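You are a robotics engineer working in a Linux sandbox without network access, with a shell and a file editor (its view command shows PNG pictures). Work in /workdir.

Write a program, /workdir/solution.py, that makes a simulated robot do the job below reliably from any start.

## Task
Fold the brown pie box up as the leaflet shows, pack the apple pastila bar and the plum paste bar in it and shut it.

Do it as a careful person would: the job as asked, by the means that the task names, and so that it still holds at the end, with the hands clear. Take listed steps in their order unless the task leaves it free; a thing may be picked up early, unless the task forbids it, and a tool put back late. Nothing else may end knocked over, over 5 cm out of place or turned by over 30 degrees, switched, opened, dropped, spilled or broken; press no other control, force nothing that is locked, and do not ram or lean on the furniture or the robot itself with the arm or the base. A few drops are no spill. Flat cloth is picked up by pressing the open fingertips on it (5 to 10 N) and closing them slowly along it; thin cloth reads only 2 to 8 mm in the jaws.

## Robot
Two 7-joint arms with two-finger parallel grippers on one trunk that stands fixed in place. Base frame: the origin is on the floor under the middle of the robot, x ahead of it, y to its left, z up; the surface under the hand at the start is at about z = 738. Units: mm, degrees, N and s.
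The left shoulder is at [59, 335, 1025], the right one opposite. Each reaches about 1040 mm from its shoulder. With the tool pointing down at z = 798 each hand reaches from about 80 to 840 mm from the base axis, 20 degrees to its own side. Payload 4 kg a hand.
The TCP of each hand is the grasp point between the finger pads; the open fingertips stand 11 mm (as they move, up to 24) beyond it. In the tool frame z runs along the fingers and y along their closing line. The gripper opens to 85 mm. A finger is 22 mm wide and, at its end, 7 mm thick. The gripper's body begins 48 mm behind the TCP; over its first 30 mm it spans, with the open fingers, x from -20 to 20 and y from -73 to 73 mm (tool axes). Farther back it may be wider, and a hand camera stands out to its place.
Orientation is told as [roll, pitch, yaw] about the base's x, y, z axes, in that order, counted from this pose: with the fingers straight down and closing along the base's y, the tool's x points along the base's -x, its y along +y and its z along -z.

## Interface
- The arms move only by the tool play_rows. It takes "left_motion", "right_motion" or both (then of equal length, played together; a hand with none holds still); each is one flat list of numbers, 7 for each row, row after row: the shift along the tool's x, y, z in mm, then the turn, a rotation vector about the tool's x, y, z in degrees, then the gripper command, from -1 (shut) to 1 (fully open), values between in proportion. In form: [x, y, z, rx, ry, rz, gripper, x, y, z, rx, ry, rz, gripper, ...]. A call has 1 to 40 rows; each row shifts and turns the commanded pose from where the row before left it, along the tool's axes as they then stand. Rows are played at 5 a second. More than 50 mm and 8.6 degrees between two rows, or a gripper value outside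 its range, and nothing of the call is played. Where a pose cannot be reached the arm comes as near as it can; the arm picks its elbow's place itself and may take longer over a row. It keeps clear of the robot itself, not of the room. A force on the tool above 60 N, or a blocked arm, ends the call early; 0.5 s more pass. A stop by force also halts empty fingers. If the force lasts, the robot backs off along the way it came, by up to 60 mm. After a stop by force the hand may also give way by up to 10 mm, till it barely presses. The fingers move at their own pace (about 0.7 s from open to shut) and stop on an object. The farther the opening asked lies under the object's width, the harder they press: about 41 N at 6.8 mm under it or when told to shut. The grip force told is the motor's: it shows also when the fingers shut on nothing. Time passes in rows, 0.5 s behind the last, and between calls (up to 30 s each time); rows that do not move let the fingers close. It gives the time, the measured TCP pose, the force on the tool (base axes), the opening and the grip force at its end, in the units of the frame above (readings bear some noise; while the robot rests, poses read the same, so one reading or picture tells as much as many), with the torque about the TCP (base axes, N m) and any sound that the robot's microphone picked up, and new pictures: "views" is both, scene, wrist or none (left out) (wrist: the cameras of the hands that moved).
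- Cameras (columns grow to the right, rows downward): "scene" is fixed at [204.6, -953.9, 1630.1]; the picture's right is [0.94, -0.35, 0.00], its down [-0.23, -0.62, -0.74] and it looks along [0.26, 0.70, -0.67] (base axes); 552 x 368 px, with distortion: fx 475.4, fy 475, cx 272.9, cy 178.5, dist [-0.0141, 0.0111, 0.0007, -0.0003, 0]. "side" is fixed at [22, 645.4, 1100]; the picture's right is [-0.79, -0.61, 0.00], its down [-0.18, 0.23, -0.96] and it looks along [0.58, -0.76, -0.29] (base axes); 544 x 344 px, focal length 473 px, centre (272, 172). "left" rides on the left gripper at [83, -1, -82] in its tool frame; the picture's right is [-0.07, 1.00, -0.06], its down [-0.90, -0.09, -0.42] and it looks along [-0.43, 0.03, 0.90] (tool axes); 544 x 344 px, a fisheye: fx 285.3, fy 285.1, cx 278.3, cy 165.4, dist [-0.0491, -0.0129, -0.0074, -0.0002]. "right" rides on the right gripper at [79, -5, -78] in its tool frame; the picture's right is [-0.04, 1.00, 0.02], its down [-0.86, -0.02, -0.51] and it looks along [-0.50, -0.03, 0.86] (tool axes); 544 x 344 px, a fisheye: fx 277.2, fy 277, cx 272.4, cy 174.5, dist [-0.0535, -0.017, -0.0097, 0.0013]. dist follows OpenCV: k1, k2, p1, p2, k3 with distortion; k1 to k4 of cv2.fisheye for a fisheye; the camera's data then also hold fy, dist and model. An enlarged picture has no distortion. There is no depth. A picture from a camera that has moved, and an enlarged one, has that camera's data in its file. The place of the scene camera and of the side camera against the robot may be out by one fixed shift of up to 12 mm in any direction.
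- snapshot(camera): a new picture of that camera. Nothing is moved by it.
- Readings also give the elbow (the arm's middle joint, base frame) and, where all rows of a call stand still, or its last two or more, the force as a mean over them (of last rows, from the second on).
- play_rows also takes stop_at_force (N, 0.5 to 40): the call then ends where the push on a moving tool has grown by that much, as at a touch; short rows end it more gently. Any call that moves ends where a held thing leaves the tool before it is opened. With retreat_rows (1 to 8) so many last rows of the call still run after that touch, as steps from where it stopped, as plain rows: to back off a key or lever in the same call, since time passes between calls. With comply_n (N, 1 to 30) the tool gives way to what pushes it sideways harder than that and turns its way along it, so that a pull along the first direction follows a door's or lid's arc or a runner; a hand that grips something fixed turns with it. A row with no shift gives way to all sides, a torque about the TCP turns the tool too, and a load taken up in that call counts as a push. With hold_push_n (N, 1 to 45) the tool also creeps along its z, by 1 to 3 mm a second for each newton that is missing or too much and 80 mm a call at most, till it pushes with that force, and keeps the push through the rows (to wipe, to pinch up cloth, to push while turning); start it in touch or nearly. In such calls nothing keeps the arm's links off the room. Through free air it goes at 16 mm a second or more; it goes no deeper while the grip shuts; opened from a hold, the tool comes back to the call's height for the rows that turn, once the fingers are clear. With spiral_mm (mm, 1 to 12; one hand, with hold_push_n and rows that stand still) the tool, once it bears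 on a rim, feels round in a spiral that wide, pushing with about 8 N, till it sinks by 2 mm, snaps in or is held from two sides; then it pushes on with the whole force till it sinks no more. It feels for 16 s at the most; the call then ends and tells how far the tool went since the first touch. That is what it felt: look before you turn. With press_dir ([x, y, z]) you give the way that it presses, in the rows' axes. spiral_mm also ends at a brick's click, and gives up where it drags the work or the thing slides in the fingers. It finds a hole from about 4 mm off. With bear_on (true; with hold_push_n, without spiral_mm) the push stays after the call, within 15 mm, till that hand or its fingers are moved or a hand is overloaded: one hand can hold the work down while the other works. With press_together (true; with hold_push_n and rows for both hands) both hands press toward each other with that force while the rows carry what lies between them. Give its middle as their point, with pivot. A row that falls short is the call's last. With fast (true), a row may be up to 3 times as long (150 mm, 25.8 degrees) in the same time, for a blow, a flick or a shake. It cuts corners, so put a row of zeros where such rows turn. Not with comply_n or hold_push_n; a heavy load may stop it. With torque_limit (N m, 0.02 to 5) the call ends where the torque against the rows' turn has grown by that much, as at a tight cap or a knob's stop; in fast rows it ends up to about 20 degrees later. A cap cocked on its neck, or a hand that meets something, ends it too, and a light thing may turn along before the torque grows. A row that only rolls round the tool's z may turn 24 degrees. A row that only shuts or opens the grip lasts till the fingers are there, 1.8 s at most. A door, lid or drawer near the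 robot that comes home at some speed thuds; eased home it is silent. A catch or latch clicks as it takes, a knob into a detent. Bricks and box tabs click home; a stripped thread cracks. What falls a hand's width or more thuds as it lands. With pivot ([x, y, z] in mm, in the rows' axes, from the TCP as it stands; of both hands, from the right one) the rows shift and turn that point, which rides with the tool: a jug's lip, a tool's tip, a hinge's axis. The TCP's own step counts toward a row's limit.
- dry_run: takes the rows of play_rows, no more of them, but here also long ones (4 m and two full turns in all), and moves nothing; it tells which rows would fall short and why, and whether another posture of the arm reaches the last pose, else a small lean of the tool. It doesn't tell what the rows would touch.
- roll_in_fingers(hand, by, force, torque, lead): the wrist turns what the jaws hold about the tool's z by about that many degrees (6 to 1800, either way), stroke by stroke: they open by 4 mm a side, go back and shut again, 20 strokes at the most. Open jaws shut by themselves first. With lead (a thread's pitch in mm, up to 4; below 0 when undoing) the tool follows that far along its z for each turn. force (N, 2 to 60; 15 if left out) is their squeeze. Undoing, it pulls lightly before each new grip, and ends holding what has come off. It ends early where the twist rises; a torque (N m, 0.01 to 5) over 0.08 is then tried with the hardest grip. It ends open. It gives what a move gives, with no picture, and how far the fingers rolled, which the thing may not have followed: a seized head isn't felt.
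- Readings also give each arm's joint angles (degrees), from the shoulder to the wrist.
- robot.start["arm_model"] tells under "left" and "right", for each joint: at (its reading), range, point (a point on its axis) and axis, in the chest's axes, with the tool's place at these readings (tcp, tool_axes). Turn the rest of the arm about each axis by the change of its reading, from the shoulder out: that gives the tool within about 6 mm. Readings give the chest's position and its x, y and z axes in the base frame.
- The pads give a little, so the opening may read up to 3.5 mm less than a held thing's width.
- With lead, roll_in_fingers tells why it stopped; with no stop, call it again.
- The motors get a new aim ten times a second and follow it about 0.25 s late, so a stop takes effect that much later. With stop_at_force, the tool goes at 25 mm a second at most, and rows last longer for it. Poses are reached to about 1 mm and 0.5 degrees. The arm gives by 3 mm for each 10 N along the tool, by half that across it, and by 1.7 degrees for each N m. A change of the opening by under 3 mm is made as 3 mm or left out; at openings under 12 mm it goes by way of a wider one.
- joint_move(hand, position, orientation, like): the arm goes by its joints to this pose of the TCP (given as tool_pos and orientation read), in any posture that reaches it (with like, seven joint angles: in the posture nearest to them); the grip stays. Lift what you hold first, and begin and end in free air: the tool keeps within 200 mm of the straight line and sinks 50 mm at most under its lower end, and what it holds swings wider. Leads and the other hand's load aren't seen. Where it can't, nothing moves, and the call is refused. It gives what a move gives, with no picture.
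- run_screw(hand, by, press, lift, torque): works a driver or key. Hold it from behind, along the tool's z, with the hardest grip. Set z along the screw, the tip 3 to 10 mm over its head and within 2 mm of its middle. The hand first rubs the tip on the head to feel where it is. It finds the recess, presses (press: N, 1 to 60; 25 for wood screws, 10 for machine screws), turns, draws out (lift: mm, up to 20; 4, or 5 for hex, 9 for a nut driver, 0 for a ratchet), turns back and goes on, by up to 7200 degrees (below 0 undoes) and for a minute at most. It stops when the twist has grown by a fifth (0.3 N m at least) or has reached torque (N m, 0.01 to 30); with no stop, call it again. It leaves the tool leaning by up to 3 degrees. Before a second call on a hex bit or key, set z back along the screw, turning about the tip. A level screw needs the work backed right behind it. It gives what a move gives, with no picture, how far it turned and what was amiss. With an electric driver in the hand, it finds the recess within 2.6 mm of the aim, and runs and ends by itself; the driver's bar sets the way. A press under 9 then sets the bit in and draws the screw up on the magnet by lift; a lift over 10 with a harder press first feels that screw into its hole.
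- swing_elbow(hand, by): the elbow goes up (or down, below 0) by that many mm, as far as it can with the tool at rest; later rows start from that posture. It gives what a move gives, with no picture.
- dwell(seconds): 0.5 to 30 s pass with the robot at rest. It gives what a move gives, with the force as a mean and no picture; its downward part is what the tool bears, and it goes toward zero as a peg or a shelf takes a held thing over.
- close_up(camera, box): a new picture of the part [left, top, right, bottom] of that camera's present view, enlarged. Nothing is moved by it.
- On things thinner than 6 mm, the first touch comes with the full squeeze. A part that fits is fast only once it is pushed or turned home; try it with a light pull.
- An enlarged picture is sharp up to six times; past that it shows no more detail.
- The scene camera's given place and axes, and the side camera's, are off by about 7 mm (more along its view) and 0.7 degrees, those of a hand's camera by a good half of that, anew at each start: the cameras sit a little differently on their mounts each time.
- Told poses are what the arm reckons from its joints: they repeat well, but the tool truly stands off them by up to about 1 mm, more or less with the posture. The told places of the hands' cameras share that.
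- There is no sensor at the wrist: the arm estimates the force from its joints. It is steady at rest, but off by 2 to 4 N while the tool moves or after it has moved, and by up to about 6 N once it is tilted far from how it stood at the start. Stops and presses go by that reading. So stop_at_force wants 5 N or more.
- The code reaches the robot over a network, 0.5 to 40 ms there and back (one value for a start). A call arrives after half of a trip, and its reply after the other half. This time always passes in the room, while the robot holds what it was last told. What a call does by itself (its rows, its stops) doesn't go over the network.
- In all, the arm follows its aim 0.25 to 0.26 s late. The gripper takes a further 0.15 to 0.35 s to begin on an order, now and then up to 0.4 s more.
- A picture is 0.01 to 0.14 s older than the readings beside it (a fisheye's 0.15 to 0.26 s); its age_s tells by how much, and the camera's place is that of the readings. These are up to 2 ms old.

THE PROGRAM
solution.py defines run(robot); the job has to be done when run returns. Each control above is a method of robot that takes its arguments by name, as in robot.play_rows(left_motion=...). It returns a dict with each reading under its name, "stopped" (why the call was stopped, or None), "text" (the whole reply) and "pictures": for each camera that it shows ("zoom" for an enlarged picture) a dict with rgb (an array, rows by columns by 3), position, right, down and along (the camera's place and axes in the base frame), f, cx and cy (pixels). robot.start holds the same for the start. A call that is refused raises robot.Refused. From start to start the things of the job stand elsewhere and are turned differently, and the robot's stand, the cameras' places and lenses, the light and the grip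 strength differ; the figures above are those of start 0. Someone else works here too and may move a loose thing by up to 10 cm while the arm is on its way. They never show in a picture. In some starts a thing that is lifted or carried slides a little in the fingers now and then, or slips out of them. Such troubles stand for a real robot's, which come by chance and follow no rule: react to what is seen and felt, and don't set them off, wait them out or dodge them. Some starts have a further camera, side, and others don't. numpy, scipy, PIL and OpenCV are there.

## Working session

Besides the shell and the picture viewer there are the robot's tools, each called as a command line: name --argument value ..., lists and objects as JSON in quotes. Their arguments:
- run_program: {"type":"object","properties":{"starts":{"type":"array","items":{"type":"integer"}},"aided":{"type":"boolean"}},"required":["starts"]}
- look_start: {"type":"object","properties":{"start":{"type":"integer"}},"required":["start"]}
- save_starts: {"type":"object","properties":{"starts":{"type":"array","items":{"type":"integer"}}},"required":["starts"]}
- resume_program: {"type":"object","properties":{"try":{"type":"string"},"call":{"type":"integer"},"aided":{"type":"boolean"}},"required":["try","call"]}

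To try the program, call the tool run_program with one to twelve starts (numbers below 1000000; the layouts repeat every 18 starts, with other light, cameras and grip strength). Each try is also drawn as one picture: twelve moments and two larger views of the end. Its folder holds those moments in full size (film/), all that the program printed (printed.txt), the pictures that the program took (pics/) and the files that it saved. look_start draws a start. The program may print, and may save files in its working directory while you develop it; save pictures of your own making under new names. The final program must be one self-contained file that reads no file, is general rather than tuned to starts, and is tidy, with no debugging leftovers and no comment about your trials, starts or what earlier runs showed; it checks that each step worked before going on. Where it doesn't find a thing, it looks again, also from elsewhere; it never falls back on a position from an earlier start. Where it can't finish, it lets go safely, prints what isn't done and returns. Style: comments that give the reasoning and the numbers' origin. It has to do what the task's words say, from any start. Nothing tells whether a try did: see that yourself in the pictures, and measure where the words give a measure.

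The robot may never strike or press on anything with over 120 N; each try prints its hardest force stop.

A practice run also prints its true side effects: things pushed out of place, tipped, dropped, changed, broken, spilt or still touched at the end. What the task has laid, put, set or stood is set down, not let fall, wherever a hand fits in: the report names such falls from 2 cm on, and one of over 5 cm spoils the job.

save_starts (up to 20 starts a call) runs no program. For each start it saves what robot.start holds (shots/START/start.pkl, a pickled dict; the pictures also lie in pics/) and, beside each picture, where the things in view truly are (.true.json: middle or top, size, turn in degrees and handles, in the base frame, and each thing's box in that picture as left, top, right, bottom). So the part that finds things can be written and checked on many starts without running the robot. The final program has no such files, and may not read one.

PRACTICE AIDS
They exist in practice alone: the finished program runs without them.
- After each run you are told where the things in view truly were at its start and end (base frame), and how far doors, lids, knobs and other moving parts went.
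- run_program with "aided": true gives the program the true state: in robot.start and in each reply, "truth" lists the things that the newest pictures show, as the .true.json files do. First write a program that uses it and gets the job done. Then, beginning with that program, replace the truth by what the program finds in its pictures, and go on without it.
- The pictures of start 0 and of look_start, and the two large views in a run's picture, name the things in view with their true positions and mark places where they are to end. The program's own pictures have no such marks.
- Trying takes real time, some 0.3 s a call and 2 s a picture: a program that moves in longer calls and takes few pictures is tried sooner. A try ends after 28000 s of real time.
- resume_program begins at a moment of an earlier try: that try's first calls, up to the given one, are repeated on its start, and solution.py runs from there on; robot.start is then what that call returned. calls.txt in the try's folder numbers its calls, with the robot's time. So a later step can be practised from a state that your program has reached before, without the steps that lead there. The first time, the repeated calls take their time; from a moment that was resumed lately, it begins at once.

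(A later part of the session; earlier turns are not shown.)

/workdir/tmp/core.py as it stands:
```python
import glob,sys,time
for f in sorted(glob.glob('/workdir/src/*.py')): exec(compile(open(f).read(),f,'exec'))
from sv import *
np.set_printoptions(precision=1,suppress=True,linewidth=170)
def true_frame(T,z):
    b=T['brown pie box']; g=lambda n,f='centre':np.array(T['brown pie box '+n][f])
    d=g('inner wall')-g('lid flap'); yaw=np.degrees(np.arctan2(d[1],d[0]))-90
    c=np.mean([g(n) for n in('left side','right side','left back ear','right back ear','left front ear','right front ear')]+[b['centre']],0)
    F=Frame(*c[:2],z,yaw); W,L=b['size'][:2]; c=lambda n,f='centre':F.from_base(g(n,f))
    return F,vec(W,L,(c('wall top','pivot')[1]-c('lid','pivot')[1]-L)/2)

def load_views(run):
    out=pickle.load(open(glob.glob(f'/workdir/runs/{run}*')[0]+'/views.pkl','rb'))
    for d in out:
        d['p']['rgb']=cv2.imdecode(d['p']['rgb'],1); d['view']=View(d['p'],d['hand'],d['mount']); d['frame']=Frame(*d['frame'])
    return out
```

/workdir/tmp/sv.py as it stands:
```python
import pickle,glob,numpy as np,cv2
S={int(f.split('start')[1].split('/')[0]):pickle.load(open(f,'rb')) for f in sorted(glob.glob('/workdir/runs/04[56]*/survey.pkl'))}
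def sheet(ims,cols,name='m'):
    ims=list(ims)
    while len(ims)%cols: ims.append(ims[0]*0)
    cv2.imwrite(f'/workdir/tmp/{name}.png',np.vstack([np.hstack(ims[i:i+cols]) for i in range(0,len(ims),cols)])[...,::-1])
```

run_program --starts '[0,1,4,5,6,7]' --aided true

```text
start 0: the program ran to its end; ended at 790 s after 256 calls; force stops 0; side effects: none; picture: runs/055_start0/film.png
truly, at the start (base frame, mm): brown pie box middle [591.0, -141.0, 740.0], turned 132.0 degrees; apple pastila bar middle [536.0, 229.0, 757.0], turned 19.0 degrees; brown pie box inside top [590.0, -142.0, 741.0], turned 132.0 degrees; plum paste bar middle [516.0, 316.0, 757.0], turned 11.0 degrees; brown pie box back wall middle [514.0, -210.0, 740.0], turned to -0.0 degrees (shut 90.0, open 0.0); brown pie box right back ear middle [449.0, -138.0, 740.0], turned to 0.0 degrees (shut 90.0, open 0.0); brown pie box right side middle [525.0, -68.0, 740.0], turned to -0.0 degrees (shut 90.0, open 0.0); brown pie box lid middle [442.0, -277.0, 740.0], turned to 0.0 degrees (shut 90.0, open 0.0); brown pie box left back ear middle [581.0, -282.0, 740.0], turned to 0.0 degrees (shut 90.0, open 0.0); brown pie box right lid wing middle [381.0, -215.0, 740.0], turned to 0.0 degrees (shut 90.0, open 0.0); brown pie box left side middle [657.0, -213.0, 740.0], turned to -0.0 degrees (shut 90.0, open 0.0); brown pie box left lid wing middle [498.0, -343.0, 740.0], turned to 0.0 degrees (shut 90.0, open 0.0); brown pie box front wall middle [667.0, -71.0, 740.0], turned to -0.0 degrees (shut 90.0, open 0.0); brown pie box right front ear middle [600.0, 0.0, 740.0], turned to -0.0 degrees (shut 90.0, open 0.0); brown pie box wall top middle [689.0, -51.0, 740.0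], turned to -0.0 degrees (shut 90.0, open 0.0); brown pie box lid flap middle [373.0, -340.0, 740.0], turned to 0.0 degrees (shut 90.0, open 0.0)
truly, at the end (base frame, mm): brown pie box middle [539.0, -125.0, 740.0], turned 166.0 degrees; apple pastila bar middle [551.0, -88.0, 752.0], turned -14.0 degrees; brown pie box inside top [538.0, -127.0, 741.0], turned 166.0 degrees; plum paste bar middle [536.0, -146.0, 752.0], turned -14.0 degrees; brown pie box lid middle [537.0, -132.0, 790.0], turned to 93.7 degrees (shut 90.0, open 0.0); brown pie box wall top middle [556.0, -53.0, 791.0], turned to 92.4 degrees (shut 90.0, open 0.0); brown pie box right lid wing middle [472.0, -114.0, 770.0], turned to 88.0 degrees (shut 90.0, open 0.0); brown pie box left lid wing middle [604.0, -146.0, 770.0], turned to 88.0 degrees (shut 90.0, open 0.0); brown pie box lid flap middle [554.0, -61.0, 767.0], turned to 86.0 degrees (shut 90.0, open 0.0); brown pie box right side middle [469.0, -108.0, 766.0], turned to 89.8 degrees (shut 90.0, open 0.0); brown pie box inner wall middle [555.0, -57.0, 766.0], turned to 86.8 degrees (shut 90.0, open 0.0); brown pie box left side middle [608.0, -143.0, 766.0], turned to 89.8 degrees (shut 90.0, open 0.0); brown pie box back wall middle [520.0, -202.0, 766.0], turned to 87.6 degrees (shut 90.0, open 0.0); brown pie box front wall middle [557.0, -50.0, 766.0], turned to 89.5 degrees (shut 90.0, open 0.0); brown pie box right back ear middle [479.0, -187.0, 766.0], turned to 89.5 degrees (shut 90.0, open 0.0); brown pie box left back ear middle [563.0, -208.0, 766.0], turned to 89.5 degrees (shut 90.0, open 0.0)
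truly, parts that move: brown pie box back wall turns from 90 (shut) to 0 (open) degrees: -0 at the start, -1.6 to 90.5 on the way, 87.6 at the end; brown pie box right back ear turns from 90 (shut) to 0 (open) degrees: 0 at the start, -78.9 to 150.3 on the way, 89.5 at the end; brown pie box right side turns from 90 (shut) to 0 (open) degrees: -0 at the start, -0 to 161.4 on the way, 89.8 at the end; brown pie box lid turns from 90 (shut) to 0 (open) degrees: 0 at the start, -2.2 to 93.7 on the way, 93.7 at the end; brown pie box left back ear turns from 90 (shut) to 0 (open) degrees: 0 at the start, -77 to 150.3 on the way, 89.5 at the end; brown pie box right lid wing turns from 90 (shut) to 0 (open) degrees: 0 at the start, -0.7 to 156.1 on the way, 88 at the end; brown pie box left side turns from 90 (shut) to 0 (open) degrees: -0 at the start, -0 to 160.7 on the way, 89.8 at the end; brown pie box left lid wing turns from 90 (shut) to 0 (open) degrees: 0 at the start, 0 to 156.8 on the way, 88 at the end
gap inf; gap inf; gap inf; WLH[144 155 52]; @[538 -210 -14]; ns87 fs86 nfe-39 ffe-36 nbe-39 fbe-36; nfe87 ffe87 nbe87 fbe87; fw31 wt27 iw10; fs89 fw90 wt70 iw109; wt95 iw86; @[539 -131 -14]; bw35 nw56 fwg56 flap54; bw1 nw88 fwg87; bw42 lid8; FAILED shut call 256: the lid doesn't stay down

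start 1: the program ran to its end; ended at 598 s after 195 calls; force stops 0; side effects: none; picture: runs/055_start1/film.png
truly, at the start (base frame, mm): brown pie box middle [605.0, -244.0, 743.0], turned 147.0 degrees; apple pastila bar middle [727.0, 136.0, 762.0], turned -122.0 degrees; brown pie box inside top [604.0, -245.0, 744.0], turned 147.0 degrees; plum paste bar middle [769.0, 91.0, 762.0], turned -124.0 degrees; brown pie box back wall middle [547.0, -333.0, 743.0], turned to -0.0 degrees (shut 90.0, open 0.0); brown pie box right back ear middle [467.0, -280.0, 743.0], turned to 0.0 degrees (shut 90.0, open 0.0); brown pie box lid middle [491.0, -418.0, 743.0], turned to 0.0 degrees (shut 90.0, open 0.0); brown pie box left back ear middle [627.0, -385.0, 743.0], turned to 0.0 degrees (shut 90.0, open 0.0); brown pie box right lid wing middle [418.0, -374.0, 743.0], turned to 0.0 degrees (shut 90.0, open 0.0); brown pie box left lid wing middle [560.0, -467.0, 743.0], turned to 0.0 degrees (shut 90.0, open 0.0); brown pie box right side middle [526.0, -191.0, 743.0], turned to -0.0 degrees (shut 90.0, open 0.0); brown pie box left side middle [685.0, -296.0, 743.0], turned to -0.0 degrees (shut 90.0, open 0.0); brown pie box lid flap middle [437.0, -499.0, 743.0], turned to 0.0 degrees (shut 90.0, open 0.0); brown pie box front wall middle [664.0, -154.0, 743.0], turned to -0.0 degrees (shut 90.0, open 0.0); brown pie box right front ear middle [584.0, -103.0, 743.0], turned to -0.0 degrees (shut 90.0, open 0.0); brown pie box left front ear middle [743.0, -208.0, 743.0], turned to -0.0 degrees (shut 90.0, open 0.0)
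truly, at the end (base frame, mm): brown pie box middle [560.0, -133.0, 743.0], turned 172.0 degrees; apple pastila bar middle [569.0, -90.0, 755.0], turned 172.0 degrees; brown pie box inside top [560.0, -135.0, 744.0], turned 172.0 degrees; plum paste bar middle [770.0, 91.0, 762.0], turned -124.0 degrees; sweets board middle [745.0, 119.0, 748.0], turned -31.0 degrees; brown pie box lid flap middle [530.0, -353.0, 906.0], turned to 54.0 degrees (shut 90.0, open 0.0); brown pie box lid middle [536.0, -304.0, 830.0], turned to 6.6 degrees (shut 90.0, open 0.0); brown pie box left lid wing middle [603.0, -302.0, 845.0], turned to 90.1 degrees (shut 90.0, open 0.0); brown pie box right lid wing middle [472.0, -284.0, 845.0], turned to 87.3 degrees (shut 90.0, open 0.0); brown pie box left front ear middle [615.0, -61.0, 768.0], turned to 89.5 degrees (shut 90.0, open 0.0); brown pie box wall top middle [571.0, -54.0, 793.0], turned to 83.0 degrees (shut 90.0, open 0.0); brown pie box front wall middle [572.0, -51.0, 768.0], turned to 89.5 degrees (shut 90.0, open 0.0); brown pie box inner wall middle [571.0, -58.0, 769.0], turned to 96.1 degrees (shut 90.0, open 0.0); brown pie box back wall middle [546.0, -233.0, 759.0], turned to 39.7 degrees (shut 90.0, open 0.0); brown pie box left side middle [631.0, -142.0, 768.0], turned to 88.9 degrees (shut 90.0, open 0.0); brown pie box right front ear middle [528.0, -49.0, 768.0], turned to 89.5 degrees (shut 90.0, open 0.0)
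truly, parts that move: brown pie box back wall turns from 90 (shut) to 0 (open) degrees: -0 at the start, -1.9 to 90.5 on the way, 39.7 at the end; brown pie box right back ear turns from 90 (shut) to 0 (open) degrees: 0 at the start, -78.9 to 150.6 on the way, 87.5 at the end; brown pie box lid turns from 90 (shut) to 0 (open) degrees: 0 at the start, -2.5 to 19.9 on the way, 6.6 at the end; brown pie box left back ear turns from 90 (shut) to 0 (open) degrees: 0 at the start, -76.7 to 150.2 on the way, 87.2 at the end; brown pie box right lid wing turns from 90 (shut) to 0 (open) degrees: 0 at the start, -0.4 to 157 on the way, 87.3 at the end; brown pie box left lid wing turns from 90 (shut) to 0 (open) degrees: 0 at the start, 0 to 162.8 on the way, 90.1 at the end; brown pie box right side turns from 90 (shut) to 0 (open) degrees: -0 at the start, -0 to 161.3 on the way, 89.6 at the end; brown pie box left side turns from 90 (shut) to 0 (open) degrees: -0 at the start, -0 to 160.6 on the way, 88.9 at the end
WLH[141 165 50]; @[578 -237 -13]; ns87 fs86 nfe-39 ffe-37 nbe-39 fbe-36; nfe87 ffe87 nbe88 fbe87; fw31 wt19 iw15; fw90 wt69 iw109; wt84 iw96; @[561 -133 -8]; bw35 nw56 fwg56 flap54; bw1 nw87 fwg90; bw41 lid7; FAILED pack_plum_bar call 195: an arm can't take a pose: left hand out of reach, approached as far as the arm can: row 3 (row 3: joint 4 at its end (1 is at the shoulder); short by 8.0 mm and 0.0 degrees)

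start 4: the program ran to its end; ended at 120 s after 32 calls; force stops 0; side effects: pie box is still touched; picture: runs/055_start4/film.png
truly, at the start (base frame, mm): brown pie box middle [680.0, -194.0, 732.0], turned 179.0 degrees; apple pastila bar middle [569.0, 233.0, 750.0], turned -116.0 degrees; brown pie box inside top [680.0, -196.0, 734.0], turned 179.0 degrees; plum paste bar middle [617.0, 182.0, 750.0], turned 73.0 degrees; brown pie box right back ear middle [584.0, -292.0, 732.0], turned to 0.0 degrees (shut 90.0, open 0.0); brown pie box right side middle [585.0, -193.0, 732.0], turned to -0.0 degrees (shut 90.0, open 0.0); brown pie box right lid wing middle [593.0, -390.0, 732.0], turned to 0.0 degrees (shut 90.0, open 0.0); brown pie box back wall middle [679.0, -294.0, 732.0], turned to -0.0 degrees (shut 90.0, open 0.0); sweets board middle [593.0, 212.0, 737.0], turned -35.0 degrees; brown pie box lid middle [677.0, -389.0, 732.0], turned to 0.0 degrees (shut 90.0, open 0.0); brown pie box right front ear middle [587.0, -94.0, 732.0], turned to -0.0 degrees (shut 90.0, open 0.0); brown pie box left back ear middle [774.0, -295.0, 732.0], turned to 0.0 degrees (shut 90.0, open 0.0); brown pie box lid flap middle [676.0, -479.0, 732.0], turned to 0.0 degrees (shut 90.0, open 0.0); brown pie box front wall middle [682.0, -94.0, 732.0], turned to -0.0 degrees (shut 90.0, open 0.0); brown pie box left lid wing middle [762.0, -393.0, 732.0], turned to 0.0 degrees (shut 90.0, open 0.0); brown pie box left side middle [776.0, -196.0, 732.0], turned to -0.0 degrees (shut 90.0, open 0.0)
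truly, at the end (base frame, mm): brown pie box middle [585.0, -245.0, 732.0], turned 173.0 degrees; apple pastila bar middle [569.0, 233.0, 750.0], turned -116.0 degrees; brown pie box inside top [584.0, -247.0, 734.0], turned 173.0 degrees; plum paste bar middle [617.0, 182.0, 750.0], turned 73.0 degrees; brown pie box front wall middle [596.0, -146.0, 732.0], turned to 0.0 degrees (shut 90.0, open 0.0); brown pie box wall top middle [600.0, -118.0, 732.0], turned to 0.1 degrees (shut 90.0, open 0.0); brown pie box inner wall middle [603.0, -91.0, 732.0], turned to -0.0 degrees (shut 90.0, open 0.0); brown pie box left front ear middle [691.0, -158.0, 732.0], turned to 0.0 degrees (shut 90.0, open 0.0); brown pie box right front ear middle [502.0, -136.0, 732.0], turned to 0.0 degrees (shut 90.0, open 0.0); brown pie box left side middle [679.0, -256.0, 732.0], turned to 0.0 degrees (shut 90.0, open 0.0); brown pie box right side middle [490.0, -234.0, 732.0], turned to 0.0 degrees (shut 90.0, open 0.0); brown pie box back wall middle [573.0, -344.0, 732.0], turned to -0.0 degrees (shut 90.0, open 0.0); brown pie box left back ear middle [668.0, -355.0, 732.0], turned to 0.0 degrees (shut 90.0, open 0.0); brown pie box right back ear middle [478.0, -333.0, 732.0], turned to 0.0 degrees (shut 90.0, open 0.0); brown pie box lid middle [562.0, -438.0, 732.0], turned to 0.0 degrees (shut 90.0, open 0.0); brown pie box left lid wing middle [646.0, -451.0, 732.0], turned to 0.0 degrees (shut 90.0, open 0.0)
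truly, parts that move: brown pie box right back ear turns from 90 (shut) to 0 (open) degrees: 0 at the start, 0 to 0 on the way, 0 at the end; brown pie box right side turns from 90 (shut) to 0 (open) degrees: -0 at the start, -0 to -0 on the way, 0 at the end; brown pie box right lid wing turns from 90 (shut) to 0 (open) degrees: 0 at the start, 0 to 0 on the way, 0 at the end; brown pie box back wall turns from 90 (shut) to 0 (open) degrees: -0 at the start, -0 to -0 on the way, -0 at the end; brown pie box lid turns from 90 (shut) to 0 (open) degrees: 0 at the start, 0 to 0 on the way, 0 at the end; brown pie box right front ear turns from 90 (shut) to 0 (open) degrees: -0 at the start, -0 to -0 on the way, 0 at the end; brown pie box left back ear turns from 90 (shut) to 0 (open) degrees: 0 at the start, 0 to 0 on the way, 0 at the end; brown pie box lid flap turns from 90 (shut) to 0 (open) degrees: 0 at the start, 0 to 0 on the way, 0 at the end
WLH[141 151 50]; FAILED place_blank call 32: a hand was stopped: stopped in row 16 (left hand): the arm was blocked (hand on something outside); the commanded pose is now the measured one

start 5: the program ran to its end; ended at 717 s after 236 calls; force stops 0; side effects: none; picture: runs/055_start5/film.png
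truly, at the start (base frame, mm): brown pie box middle [588.0, 8.0, 742.0], turned -131.0 degrees; apple pastila bar middle [655.0, 350.0, 760.0], turned -167.0 degrees; brown pie box inside top [589.0, 7.0, 743.0], turned -131.0 degrees; plum paste bar middle [593.0, 422.0, 760.0], turned 43.0 degrees; sweets board middle [626.0, 372.0, 747.0], turned -47.0 degrees; brown pie box right front ear middle [440.0, -10.0, 742.0], turned to -0.0 degrees (shut 90.0, open 0.0); brown pie box right side middle [515.0, -76.0, 742.0], turned to -0.0 degrees (shut 90.0, open 0.0); brown pie box wall top middle [491.0, 93.0, 742.0], turned to -0.0 degrees (shut 90.0, open 0.0); brown pie box inner wall middle [468.0, 113.0, 742.0], turned to 0.0 degrees (shut 90.0, open 0.0); brown pie box front wall middle [514.0, 73.0, 742.0], turned to -0.0 degrees (shut 90.0, open 0.0); brown pie box left front ear middle [586.0, 158.0, 742.0], turned to -0.0 degrees (shut 90.0, open 0.0); brown pie box right back ear middle [589.0, -140.0, 742.0], turned to 0.0 degrees (shut 90.0, open 0.0); brown pie box back wall middle [663.0, -57.0, 742.0], turned to -0.0 degrees (shut 90.0, open 0.0)
truly, at the end (base frame, mm): brown pie box middle [612.0, -89.0, 742.0], turned 178.0 degrees; apple pastila bar middle [617.0, -57.0, 754.0], turned 178.0 degrees; brown pie box inside top [612.0, -91.0, 743.0], turned 178.0 degrees; plum paste bar middle [612.0, -116.0, 754.0], turned -1.0 degrees; sweets board middle [626.0, 372.0, 747.0], turned -47.0 degrees; orange t-shirt middle [745.0, -522.0, 772.0], its own corners (two of the hem, then the upper outer ends) [[758.0, -600.0, 742.0], [742.0, -530.0, 742.0], [837.0, -462.0, 741.0], [675.0, -585.0, 741.0]], the middle of its top edge [758.0,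 -437.0, 745.0], 21% lying open; brown pie box right back ear middle [555.0, -156.0, 769.0], turned to 89.5 degrees (shut 90.0, open 0.0); brown pie box back wall middle [610.0, -162.0, 769.0], turned to 87.7 degrees (shut 90.0, open 0.0)
truly, parts that move: brown pie box right front ear turns from 90 (shut) to 0 (open) degrees: -0 at the start, -78.9 to 149.4 on the way, 89.6 at the end; brown pie box right side turns from 90 (shut) to 0 (open) degrees: -0 at the start, -0 to 161.7 on the way, 89.9 at the end; brown pie box wall top turns from 90 (shut) to 0 (open) degrees: -0 at the start, -0.2 to 97 on the way, 91.5 at the end; brown pie box inner wall turns from 90 (shut) to 0 (open) degrees: 0 at the start, 0 to 109.2 on the way, 87.7 at the end; brown pie box front wall turns from 90 (shut) to 0 (open) degrees: -0 at the start, -0.1 to 90.5 on the way, 89.5 at the end; brown pie box left front ear turns from 90 (shut) to 0 (open) degrees: -0 at the start, -76.8 to 150.4 on the way, 89.6 at the end; brown pie box right back ear turns from 90 (shut) to 0 (open) degrees: 0 at the start, -78.9 to 149.8 on the way, 89.5 at the end; brown pie box back wall turns from 90 (shut) to 0 (open) degrees: -0 at the start, -1.6 to 90.5 on the way, 87.7 at the end
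gap 2.4; WLH[168 143 54]; @[586 -146 23]; ns88 fs86 nfe-40 ffe-36 nbe-40 fbe-36; nfe87 ffe87 nbe87 fbe87; fw29 wt30 iw6; fs90 fw90 wt71 iw109; wt95 iw86; @[613 -93 -2]; bw34 nw56 fwg56 flap54; bw2 nw92 fwg86; wt92 bw43 lid8; bw88 lid93 flap87; DONE

start 6: the program ran to its end; ended at 503 s after 159 calls; force stops 0; side effects: pie box front is still touched; pie box inner is still touched; picture: runs/055_start6/film.png
truly, at the start (base frame, mm): brown pie box middle [443.0, -267.0, 739.0], turned 167.0 degrees; apple pastila bar middle [410.0, 18.0, 756.0], turned -79.0 degrees; brown pie box inside top [443.0, -269.0, 740.0], turned 167.0 degrees; plum paste bar middle [493.0, 55.0, 756.0], turned -77.0 degrees; brown pie box left back ear middle [521.0, -396.0, 739.0], turned to 0.0 degrees (shut 90.0, open 0.0); pie box leaflet middle [701.0, -343.0, 870.0], turned -105.0 degrees; brown pie box back wall middle [419.0, -375.0, 739.0], turned to -0.0 degrees (shut 90.0, open 0.0); brown pie box left side middle [545.0, -289.0, 739.0], turned to -0.0 degrees (shut 90.0, open 0.0); brown pie box left lid wing middle [486.0, -502.0, 739.0], turned to 0.0 degrees (shut 90.0, open 0.0); brown pie box lid middle [396.0, -478.0, 739.0], turned to 0.0 degrees (shut 90.0, open 0.0); brown pie box right back ear middle [318.0, -351.0, 739.0], turned to 0.0 degrees (shut 90.0, open 0.0); brown pie box left front ear middle [569.0, -182.0, 739.0], turned to -0.0 degrees (shut 90.0, open 0.0); sweets board middle [450.0, 27.0, 743.0], turned 3.0 degrees; brown pie box right lid wing middle [305.0, -461.0, 739.0], turned to 0.0 degrees (shut 90.0, open 0.0); brown pie box lid flap middle [374.0, -576.0, 739.0], turned to 0.0 degrees (shut 90.0, open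 0.0); brown pie box right side middle [342.0, -244.0, 739.0], turned to -0.0 degrees (shut 90.0, open 0.0)
truly, at the end (base frame, mm): brown pie box middle [495.0, -227.0, 739.0], turned 158.0 degrees; apple pastila bar middle [410.0, 18.0, 756.0], turned -79.0 degrees; brown pie box inside top [494.0, -229.0, 740.0], turned 158.0 degrees; plum paste bar middle [493.0, 55.0, 756.0], turned -77.0 degrees; brown pie box right front ear middle [481.0, -135.0, 766.0], turned to 89.6 degrees (shut 90.0, open 0.0); brown pie box wall top middle [525.0, -153.0, 793.0], turned to 93.7 degrees (shut 90.0, open 0.0); brown pie box front wall middle [526.0, -150.0, 766.0], turned to 89.7 degrees (shut 90.0, open 0.0); brown pie box inner wall middle [524.0, -156.0, 766.0], turned to 86.9 degrees (shut 90.0, open 0.0); brown pie box right side middle [424.0, -199.0, 766.0], turned to 89.8 degrees (shut 90.0, open 0.0); brown pie box left front ear middle [569.0, -170.0, 766.0], turned to 89.6 degrees (shut 90.0, open 0.0); brown pie box lid flap middle [380.0, -513.0, 761.0], turned to 53.8 degrees (shut 90.0, open 0.0); brown pie box left side middle [566.0, -256.0, 766.0], turned to 89.8 degrees (shut 90.0, open 0.0); brown pie box right back ear middle [420.0, -285.0, 766.0], turned to 87.4 degrees (shut 90.0, open 0.0); sweets board middle [450.0, 27.0, 743.0], turned 3.0 degrees; brown pie box left back ear middle [508.0, -321.0, 766.0], turned to 86.4 degrees (shut 90.0, open 0.0); brown pie box back wall middle [453.0, -330.0, 740.0], turned to 2.1 degrees (shut 90.0, open 0.0)
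truly, parts that move: brown pie box left back ear turns from 90 (shut) to 0 (open) degrees: 0 at the start, -78.6 to 149.1 on the way, 86.4 at the end; brown pie box back wall turns from 90 (shut) to 0 (open) degrees: -0 at the start, -2.2 to 4.3 on the way, 2.1 at the end; brown pie box left side turns from 90 (shut) to 0 (open) degrees: -0 at the start, -0 to 161.2 on the way, 89.8 at the end; brown pie box left lid wing turns from 90 (shut) to 0 (open) degrees: 0 at the start, 0 to 149.5 on the way, 83.3 at the end; brown pie box lid turns from 90 (shut) to 0 (open) degrees: 0 at the start, -2 to 7.4 on the way, -1.2 at the end; brown pie box right back ear turns from 90 (shut) to 0 (open) degrees: 0 at the start, -78.9 to 150.7 on the way, 87.4 at the end; brown pie box left front ear turns from 90 (shut) to 0 (open) degrees: -0 at the start, -78.9 to 150.1 on the way, 89.6 at the end; brown pie box right lid wing turns from 90 (shut) to 0 (open) degrees: 0 at the start, -0.9 to 153.2 on the way, 85.2 at the end
WLH[153 167 54]; @[443 -281 -23]; ns87 fs87 nfe-39 ffe-38 nbe-39 fbe-38; nfe87 ffe87 nbe88 fbe87; fw31 wt32 iw5; fw90 wt70 iw110; wt95 iw86; @[494 -228 -22]; nw55 fwg56 flap54; nw85 fwg83; FAILED raise_back call 159: an arm can't take a pose: right hand out of reach, approached as far as the arm can: row 18 (row 18: joint 6, 7 at its end (1 is at the shoulder); short by 3.0 mm and 3.0 degrees)

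start 7: the program ran to its end; ended at 118 s after 32 calls; force stops 0; side effects: pie box is still touched; picture: runs/055_start7/film.png
truly, at the start (base frame, mm): brown pie box middle [484.0, -354.0, 737.0], turned 171.0 degrees; apple pastila bar middle [504.0, 49.0, 755.0], turned 75.0 degrees; brown pie box inside top [484.0, -355.0, 739.0], turned 171.0 degrees; plum paste bar middle [583.0, 68.0, 755.0], turned 74.0 degrees; brown pie box back wall middle [469.0, -456.0, 737.0], turned to -0.0 degrees (shut 90.0, open 0.0); brown pie box right back ear middle [362.0, -440.0, 737.0], turned to 0.0 degrees (shut 90.0, open 0.0); brown pie box lid middle [454.0, -553.0, 737.0], turned to 0.0 degrees (shut 90.0, open 0.0); brown pie box right side middle [377.0, -337.0, 737.0], turned to -0.0 degrees (shut 90.0, open 0.0); brown pie box left back ear middle [576.0, -472.0, 737.0], turned to 0.0 degrees (shut 90.0, open 0.0); brown pie box right lid wing middle [357.0, -542.0, 737.0], turned to 0.0 degrees (shut 90.0, open 0.0); brown pie box left side middle [592.0, -370.0, 737.0], turned to -0.0 degrees (shut 90.0, open 0.0); brown pie box left lid wing middle [550.0, -571.0, 737.0], turned to 0.0 degrees (shut 90.0, open 0.0); brown pie box front wall middle [500.0, -251.0, 737.0], turned to -0.0 degrees (shut 90.0, open 0.0); brown pie box lid flap middle [440.0, -646.0, 737.0], turned to 0.0 degrees (shut 90.0, open 0.0); brown pie box right front ear middle [393.0, -233.0, 737.0], turned to -0.0 degrees (shut 90.0, open 0.0); brown pie box wall top middle [504.0, -222.0, 737.0], turned to -0.0 degrees (shut 90.0, open 0.0)
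truly, at the end (base frame, mm): brown pie box middle [543.0, -277.0, 737.0], turned 166.0 degrees; apple pastila bar middle [504.0, 49.0, 755.0], turned 75.0 degrees; brown pie box inside top [542.0, -279.0, 739.0], turned 166.0 degrees; plum paste bar middle [583.0, 68.0, 755.0], turned 74.0 degrees; brown pie box front wall middle [567.0, -176.0, 737.0], turned to 0.0 degrees (shut 90.0, open 0.0); brown pie box wall top middle [574.0, -148.0, 737.0], turned to 0.1 degrees (shut 90.0, open 0.0); brown pie box inner wall middle [581.0, -120.0, 737.0], turned to -0.0 degrees (shut 90.0, open 0.0); brown pie box left front ear middle [673.0, -200.0, 737.0], turned to 0.0 degrees (shut 90.0, open 0.0); brown pie box right front ear middle [463.0, -149.0, 737.0], turned to 0.0 degrees (shut 90.0, open 0.0); brown pie box left side middle [648.0, -303.0, 737.0], turned to 0.0 degrees (shut 90.0, open 0.0); brown pie box right side middle [437.0, -251.0, 737.0], turned to 0.0 degrees (shut 90.0, open 0.0); brown pie box back wall middle [518.0, -378.0, 737.0], turned to -0.0 degrees (shut 90.0, open 0.0); brown pie box left back ear middle [623.0, -403.0, 737.0], turned to 0.0 degrees (shut 90.0, open 0.0); brown pie box right back ear middle [413.0, -352.0, 737.0], turned to 0.0 degrees (shut 90.0, open 0.0); brown pie box lid middle [495.0, -473.0, 737.0], turned to -0.0 degrees (shut 90.0, open 0.0); sweets board middle [551.0, 56.0, 742.0], turned 178.0 degrees
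truly, parts that move: brown pie box back wall turns from 90 (shut) to 0 (open) degrees: -0 at the start, -0 to -0 on the way, -0 at the end; brown pie box right back ear turns from 90 (shut) to 0 (open) degrees: 0 at the start, 0 to 0 on the way, 0 at the end; brown pie box lid turns from 90 (shut) to 0 (open) degrees: 0 at the start, 0 to 0 on the way, -0 at the end; brown pie box right side turns from 90 (shut) to 0 (open) degrees: -0 at the start, -0 to -0 on the way, 0 at the end; brown pie box left back ear turns from 90 (shut) to 0 (open) degrees: 0 at the start, 0 to 0 on the way, 0 at the end; brown pie box right lid wing turns from 90 (shut) to 0 (open) degrees: 0 at the start, 0 to 0 on the way, 0 at the end; brown pie box left side turns from 90 (shut) to 0 (open) degrees: -0 at the start, -0 to -0 on the way, 0 at the end; brown pie box left lid wing turns from 90 (shut) to 0 (open) degrees: 0 at the start, 0 to 0 on the way, 0 at the end
WLH[166 156 52]; FAILED place_blank call 32: a hand was stopped: stopped in row 16 (left hand): the arm was blocked (hand on something outside); the commanded pose is now the measured one
```

```bash
cd /workdir; tail -n 8 runs/055_start4/log.txt | cut -c1-170; tail -n 2 runs/055_start7/log.txt | cut -c1-170; grep -h 'press+' runs/055_start[0156]/log.txt | grep '| l' | cut -c1-110; echo; for k in 0 6; do grep 'square_wing+2[23]' runs/055_start$k/log.txt | cut -c1-150; done; tail -n 2 runs/055_start6/log.txt | cut -c1-130; sed -n '/== lock_tabs/,/== place/p' runs/055_start1/log.txt | cut -c1-140
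cd tmp; python3 - <<'E'
from core import *
V=load_views('055_start0')[-2:]+load_views('055_start5')[-2:]
sheet([d['p']['rgb'] for d in V],2)
for d in V: print(np.percentile(d['view'].lab[...,1],[50,90,99,99.7]))
E
```

```text
27 park+1 | l p[-237 596 288] e[-0 1 -1] F[0 -1 -1] g85.3/0 |
28 locate+7 | r p[-39 -59 229] e[-1 1 0] F[1 2 -0] g85.3/0 |
   fit [ 584.3 -242.8  729.5] -6.5 [] 0.93
   fit [ 584.2 -242.8  729.5] -6.5 [] 0.94
29 park+1 | r p[-126 -253 289] e[1 -0 -1] F[-1 1 -1] g85.3/0 | brown[-1 -1 3 -1 0]
30 hold+2 | l p[-3 41 76] e[-3 -2 1] F[0 -2 -1] g0.0/26 |
31 hold+3 | l p[-0 43 9] e[-0 1 -0] F[-1 -0 -2] g0.0/26 |
32 press+3 | l p[3 42 7] e[3 0 -3] F[-1 -0 2] g0.0/26 | brown[1 -2 3 -1 0] stopped in row 16 (left hand): the arm was blocked (hand on something outside); the commanded p
31 hold+3 | l p[0 45 9] e[0 0 0] F[-0 -0 -2] g0.0/17 |
32 press+3 | l p[3 43 6] e[2 -0 -4] F[-2 -1 1] g0.0/17 | brown[2 -2 2 -0 0] stopped in row 16 (left hand): the arm was blocked (hand on something outside); the commanded 
33 press+3 | l p[2 44 4] e[2 1 -7] F[-1 2 40] g0.0/30 |
76 press+3 | l p[-6 48 6] e[-4 4 -4] F[1 -0 1] g0.0/31 | brown[-7 2 2 -0 0]
81 press+3 | l p[21 165 3] e[1 1 -7] F[0 -0 41] g0.0/31 |
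100 press+3 | l p[13 169 5] e[-5 3 -5] F[2 -1 1] g0.0/31 |
32 press+3 | l p[1 48 4] e[2 0 -6] F[-1 1 40] g0.0/26 |
68 press+3 | l p[-8 53 9] e[-5 4 -0] F[0 -1 3] g0.0/27 | brown[-7 3 2 -0 0]
73 press+3 | l p[21 165 4] e[1 0 -6] F[-0 -1 39] g0.0/27 |
92 press+3 | l p[13 167 6] e[-5 2 -4] F[1 -3 2] g0.0/26 |
39 press+3 | l p[0 37 3] e[-0 -1 -6] F[-2 -1 40] g0.0/23 | brown[-1 -4 1 -1 0]
75 press+3 | l p[-5 47 5] e[-3 7 -5] F[-2 -1 0] g0.0/23 | brown[-5 7 1 -0 0]
80 press+3 | l p[20 163 3] e[-1 1 -7] F[-4 1 41] g0.0/23 |
99 press+3 | l p[16 168 5] e[-3 5 -4] F[-4 -2 -0] g0.0/23 |
26 press+3 | l p[1 51 5] e[1 1 -5] F[1 3 40] g0.0/28 |
62 press+3 | l p[-6 54 10] e[-6 3 -0] F[0 1 1] g0.0/28 | brown[-4 3 2 -1 0]
67 press+3 | l p[21 175 5] e[1 0 -5] F[-1 3 40] g0.0/28 |
86 press+3 | l p[14 177 9] e[-4 2 -1] F[0 2 2] g0.0/28 |

162 square_wing+22 | r p[51 -215 5] e[-4 -0 7] F[-4 0 17] g87.0/4 | bw=-0
163 square_wing+23 | r p[31 -216 6] e[8 -1 18] F[1 -2 29] g24.2/9 | fwg=157 brown[-4 -2 2 -1 0]
168 square_wing+22 | r p[-50 -215 4] e[4 0 7] F[2 0 15] g86.6/3 | bw=-0 nw=63
169 square_wing+23 | r p[-31 -215 5] e[-8 0 17] F[-15 -1 41] g25.7/18 | nw=156 brown[2 0 2 2 0]
149 square_wing+22 | r p[56 -223 5] e[-3 0 8] F[-7 -2 20] g86.4/3 | bw=-0 lid=0 fwg=59
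150 square_wing+23 | r p[37 -222 7] e[8 1 18] F[-0 -1 35] g25.5/16 | fwg=150 brown[-3 0 2 -2 0]
155 square_wing+22 | r p[-55 -223 4] e[4 0 7] F[4 -3 18] g86.7/2 | bw=-0 nw=61
156 square_wing+23 | r p[-34 -222 5] e[-5 1 17] F[-14 -4 43] g28.6/24 | nw=153 brown[5 2 2 3 0]
== raise_back
159 raise_back+4 | r p[-34 -372 111] e[-37 -8 18] F[-1 0 0] g0.0/28 | bw=2 right hand out of reach, approached as far as the arm c
== lock_tabs
113 lock_tabs+3 | l p[-29 79 27] e[-0 0 0] F[3 -1 3] g9.5/14 |
114 press+3 | r p[-5 -31 8] e[-5 -2 -1] F[1 1 1] g0.0/23 | brown[-2 -1 2 1 0]
115 release+4 | r p[-4 -33 98] e[-4 -3 -2] F[1 -3 -1] g0.0/27 |
116 lock_tabs+6 | r p[49 83 65] e[0 0 -0] F[1 -0 1] g0.0/26 |
117 lock_tabs+9 | l p[-28 77 27] e[1 -1 0] F[1 -3 3] g9.1/14 |
118 press+3 | r p[50 78 55] e[1 -7 -11] F[-1 -6 29] g0.0/23 | wt=82 iw=98 heard: click, click
119 lock_tabs+15 | l p[-28 78 26] e[0 -1 -1] F[3 0 0] g9.5/15 | wt=84 iw=96 brown[-0 -0 2 1 0]
120 press+3 | r p[45 76 54] e[-4 -8 -12] F[1 -2 0] g0.0/26 |
121 release+4 | r p[46 75 79] e[-3 -10 -12] F[1 -1 -1] g0.0/27 |
122 lock_tabs+17 | r p[46 -46 109] e[0 -0 0] F[-0 -1 -1] g0.0/26 |
== place_tray
[-0.6  2.5 26.4 32.1]
[-0.9  2.1 12.9 30. ]
[-4.7  0.3 37.  43.8]
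[-5.2  0.2 20.2 36. ]
```

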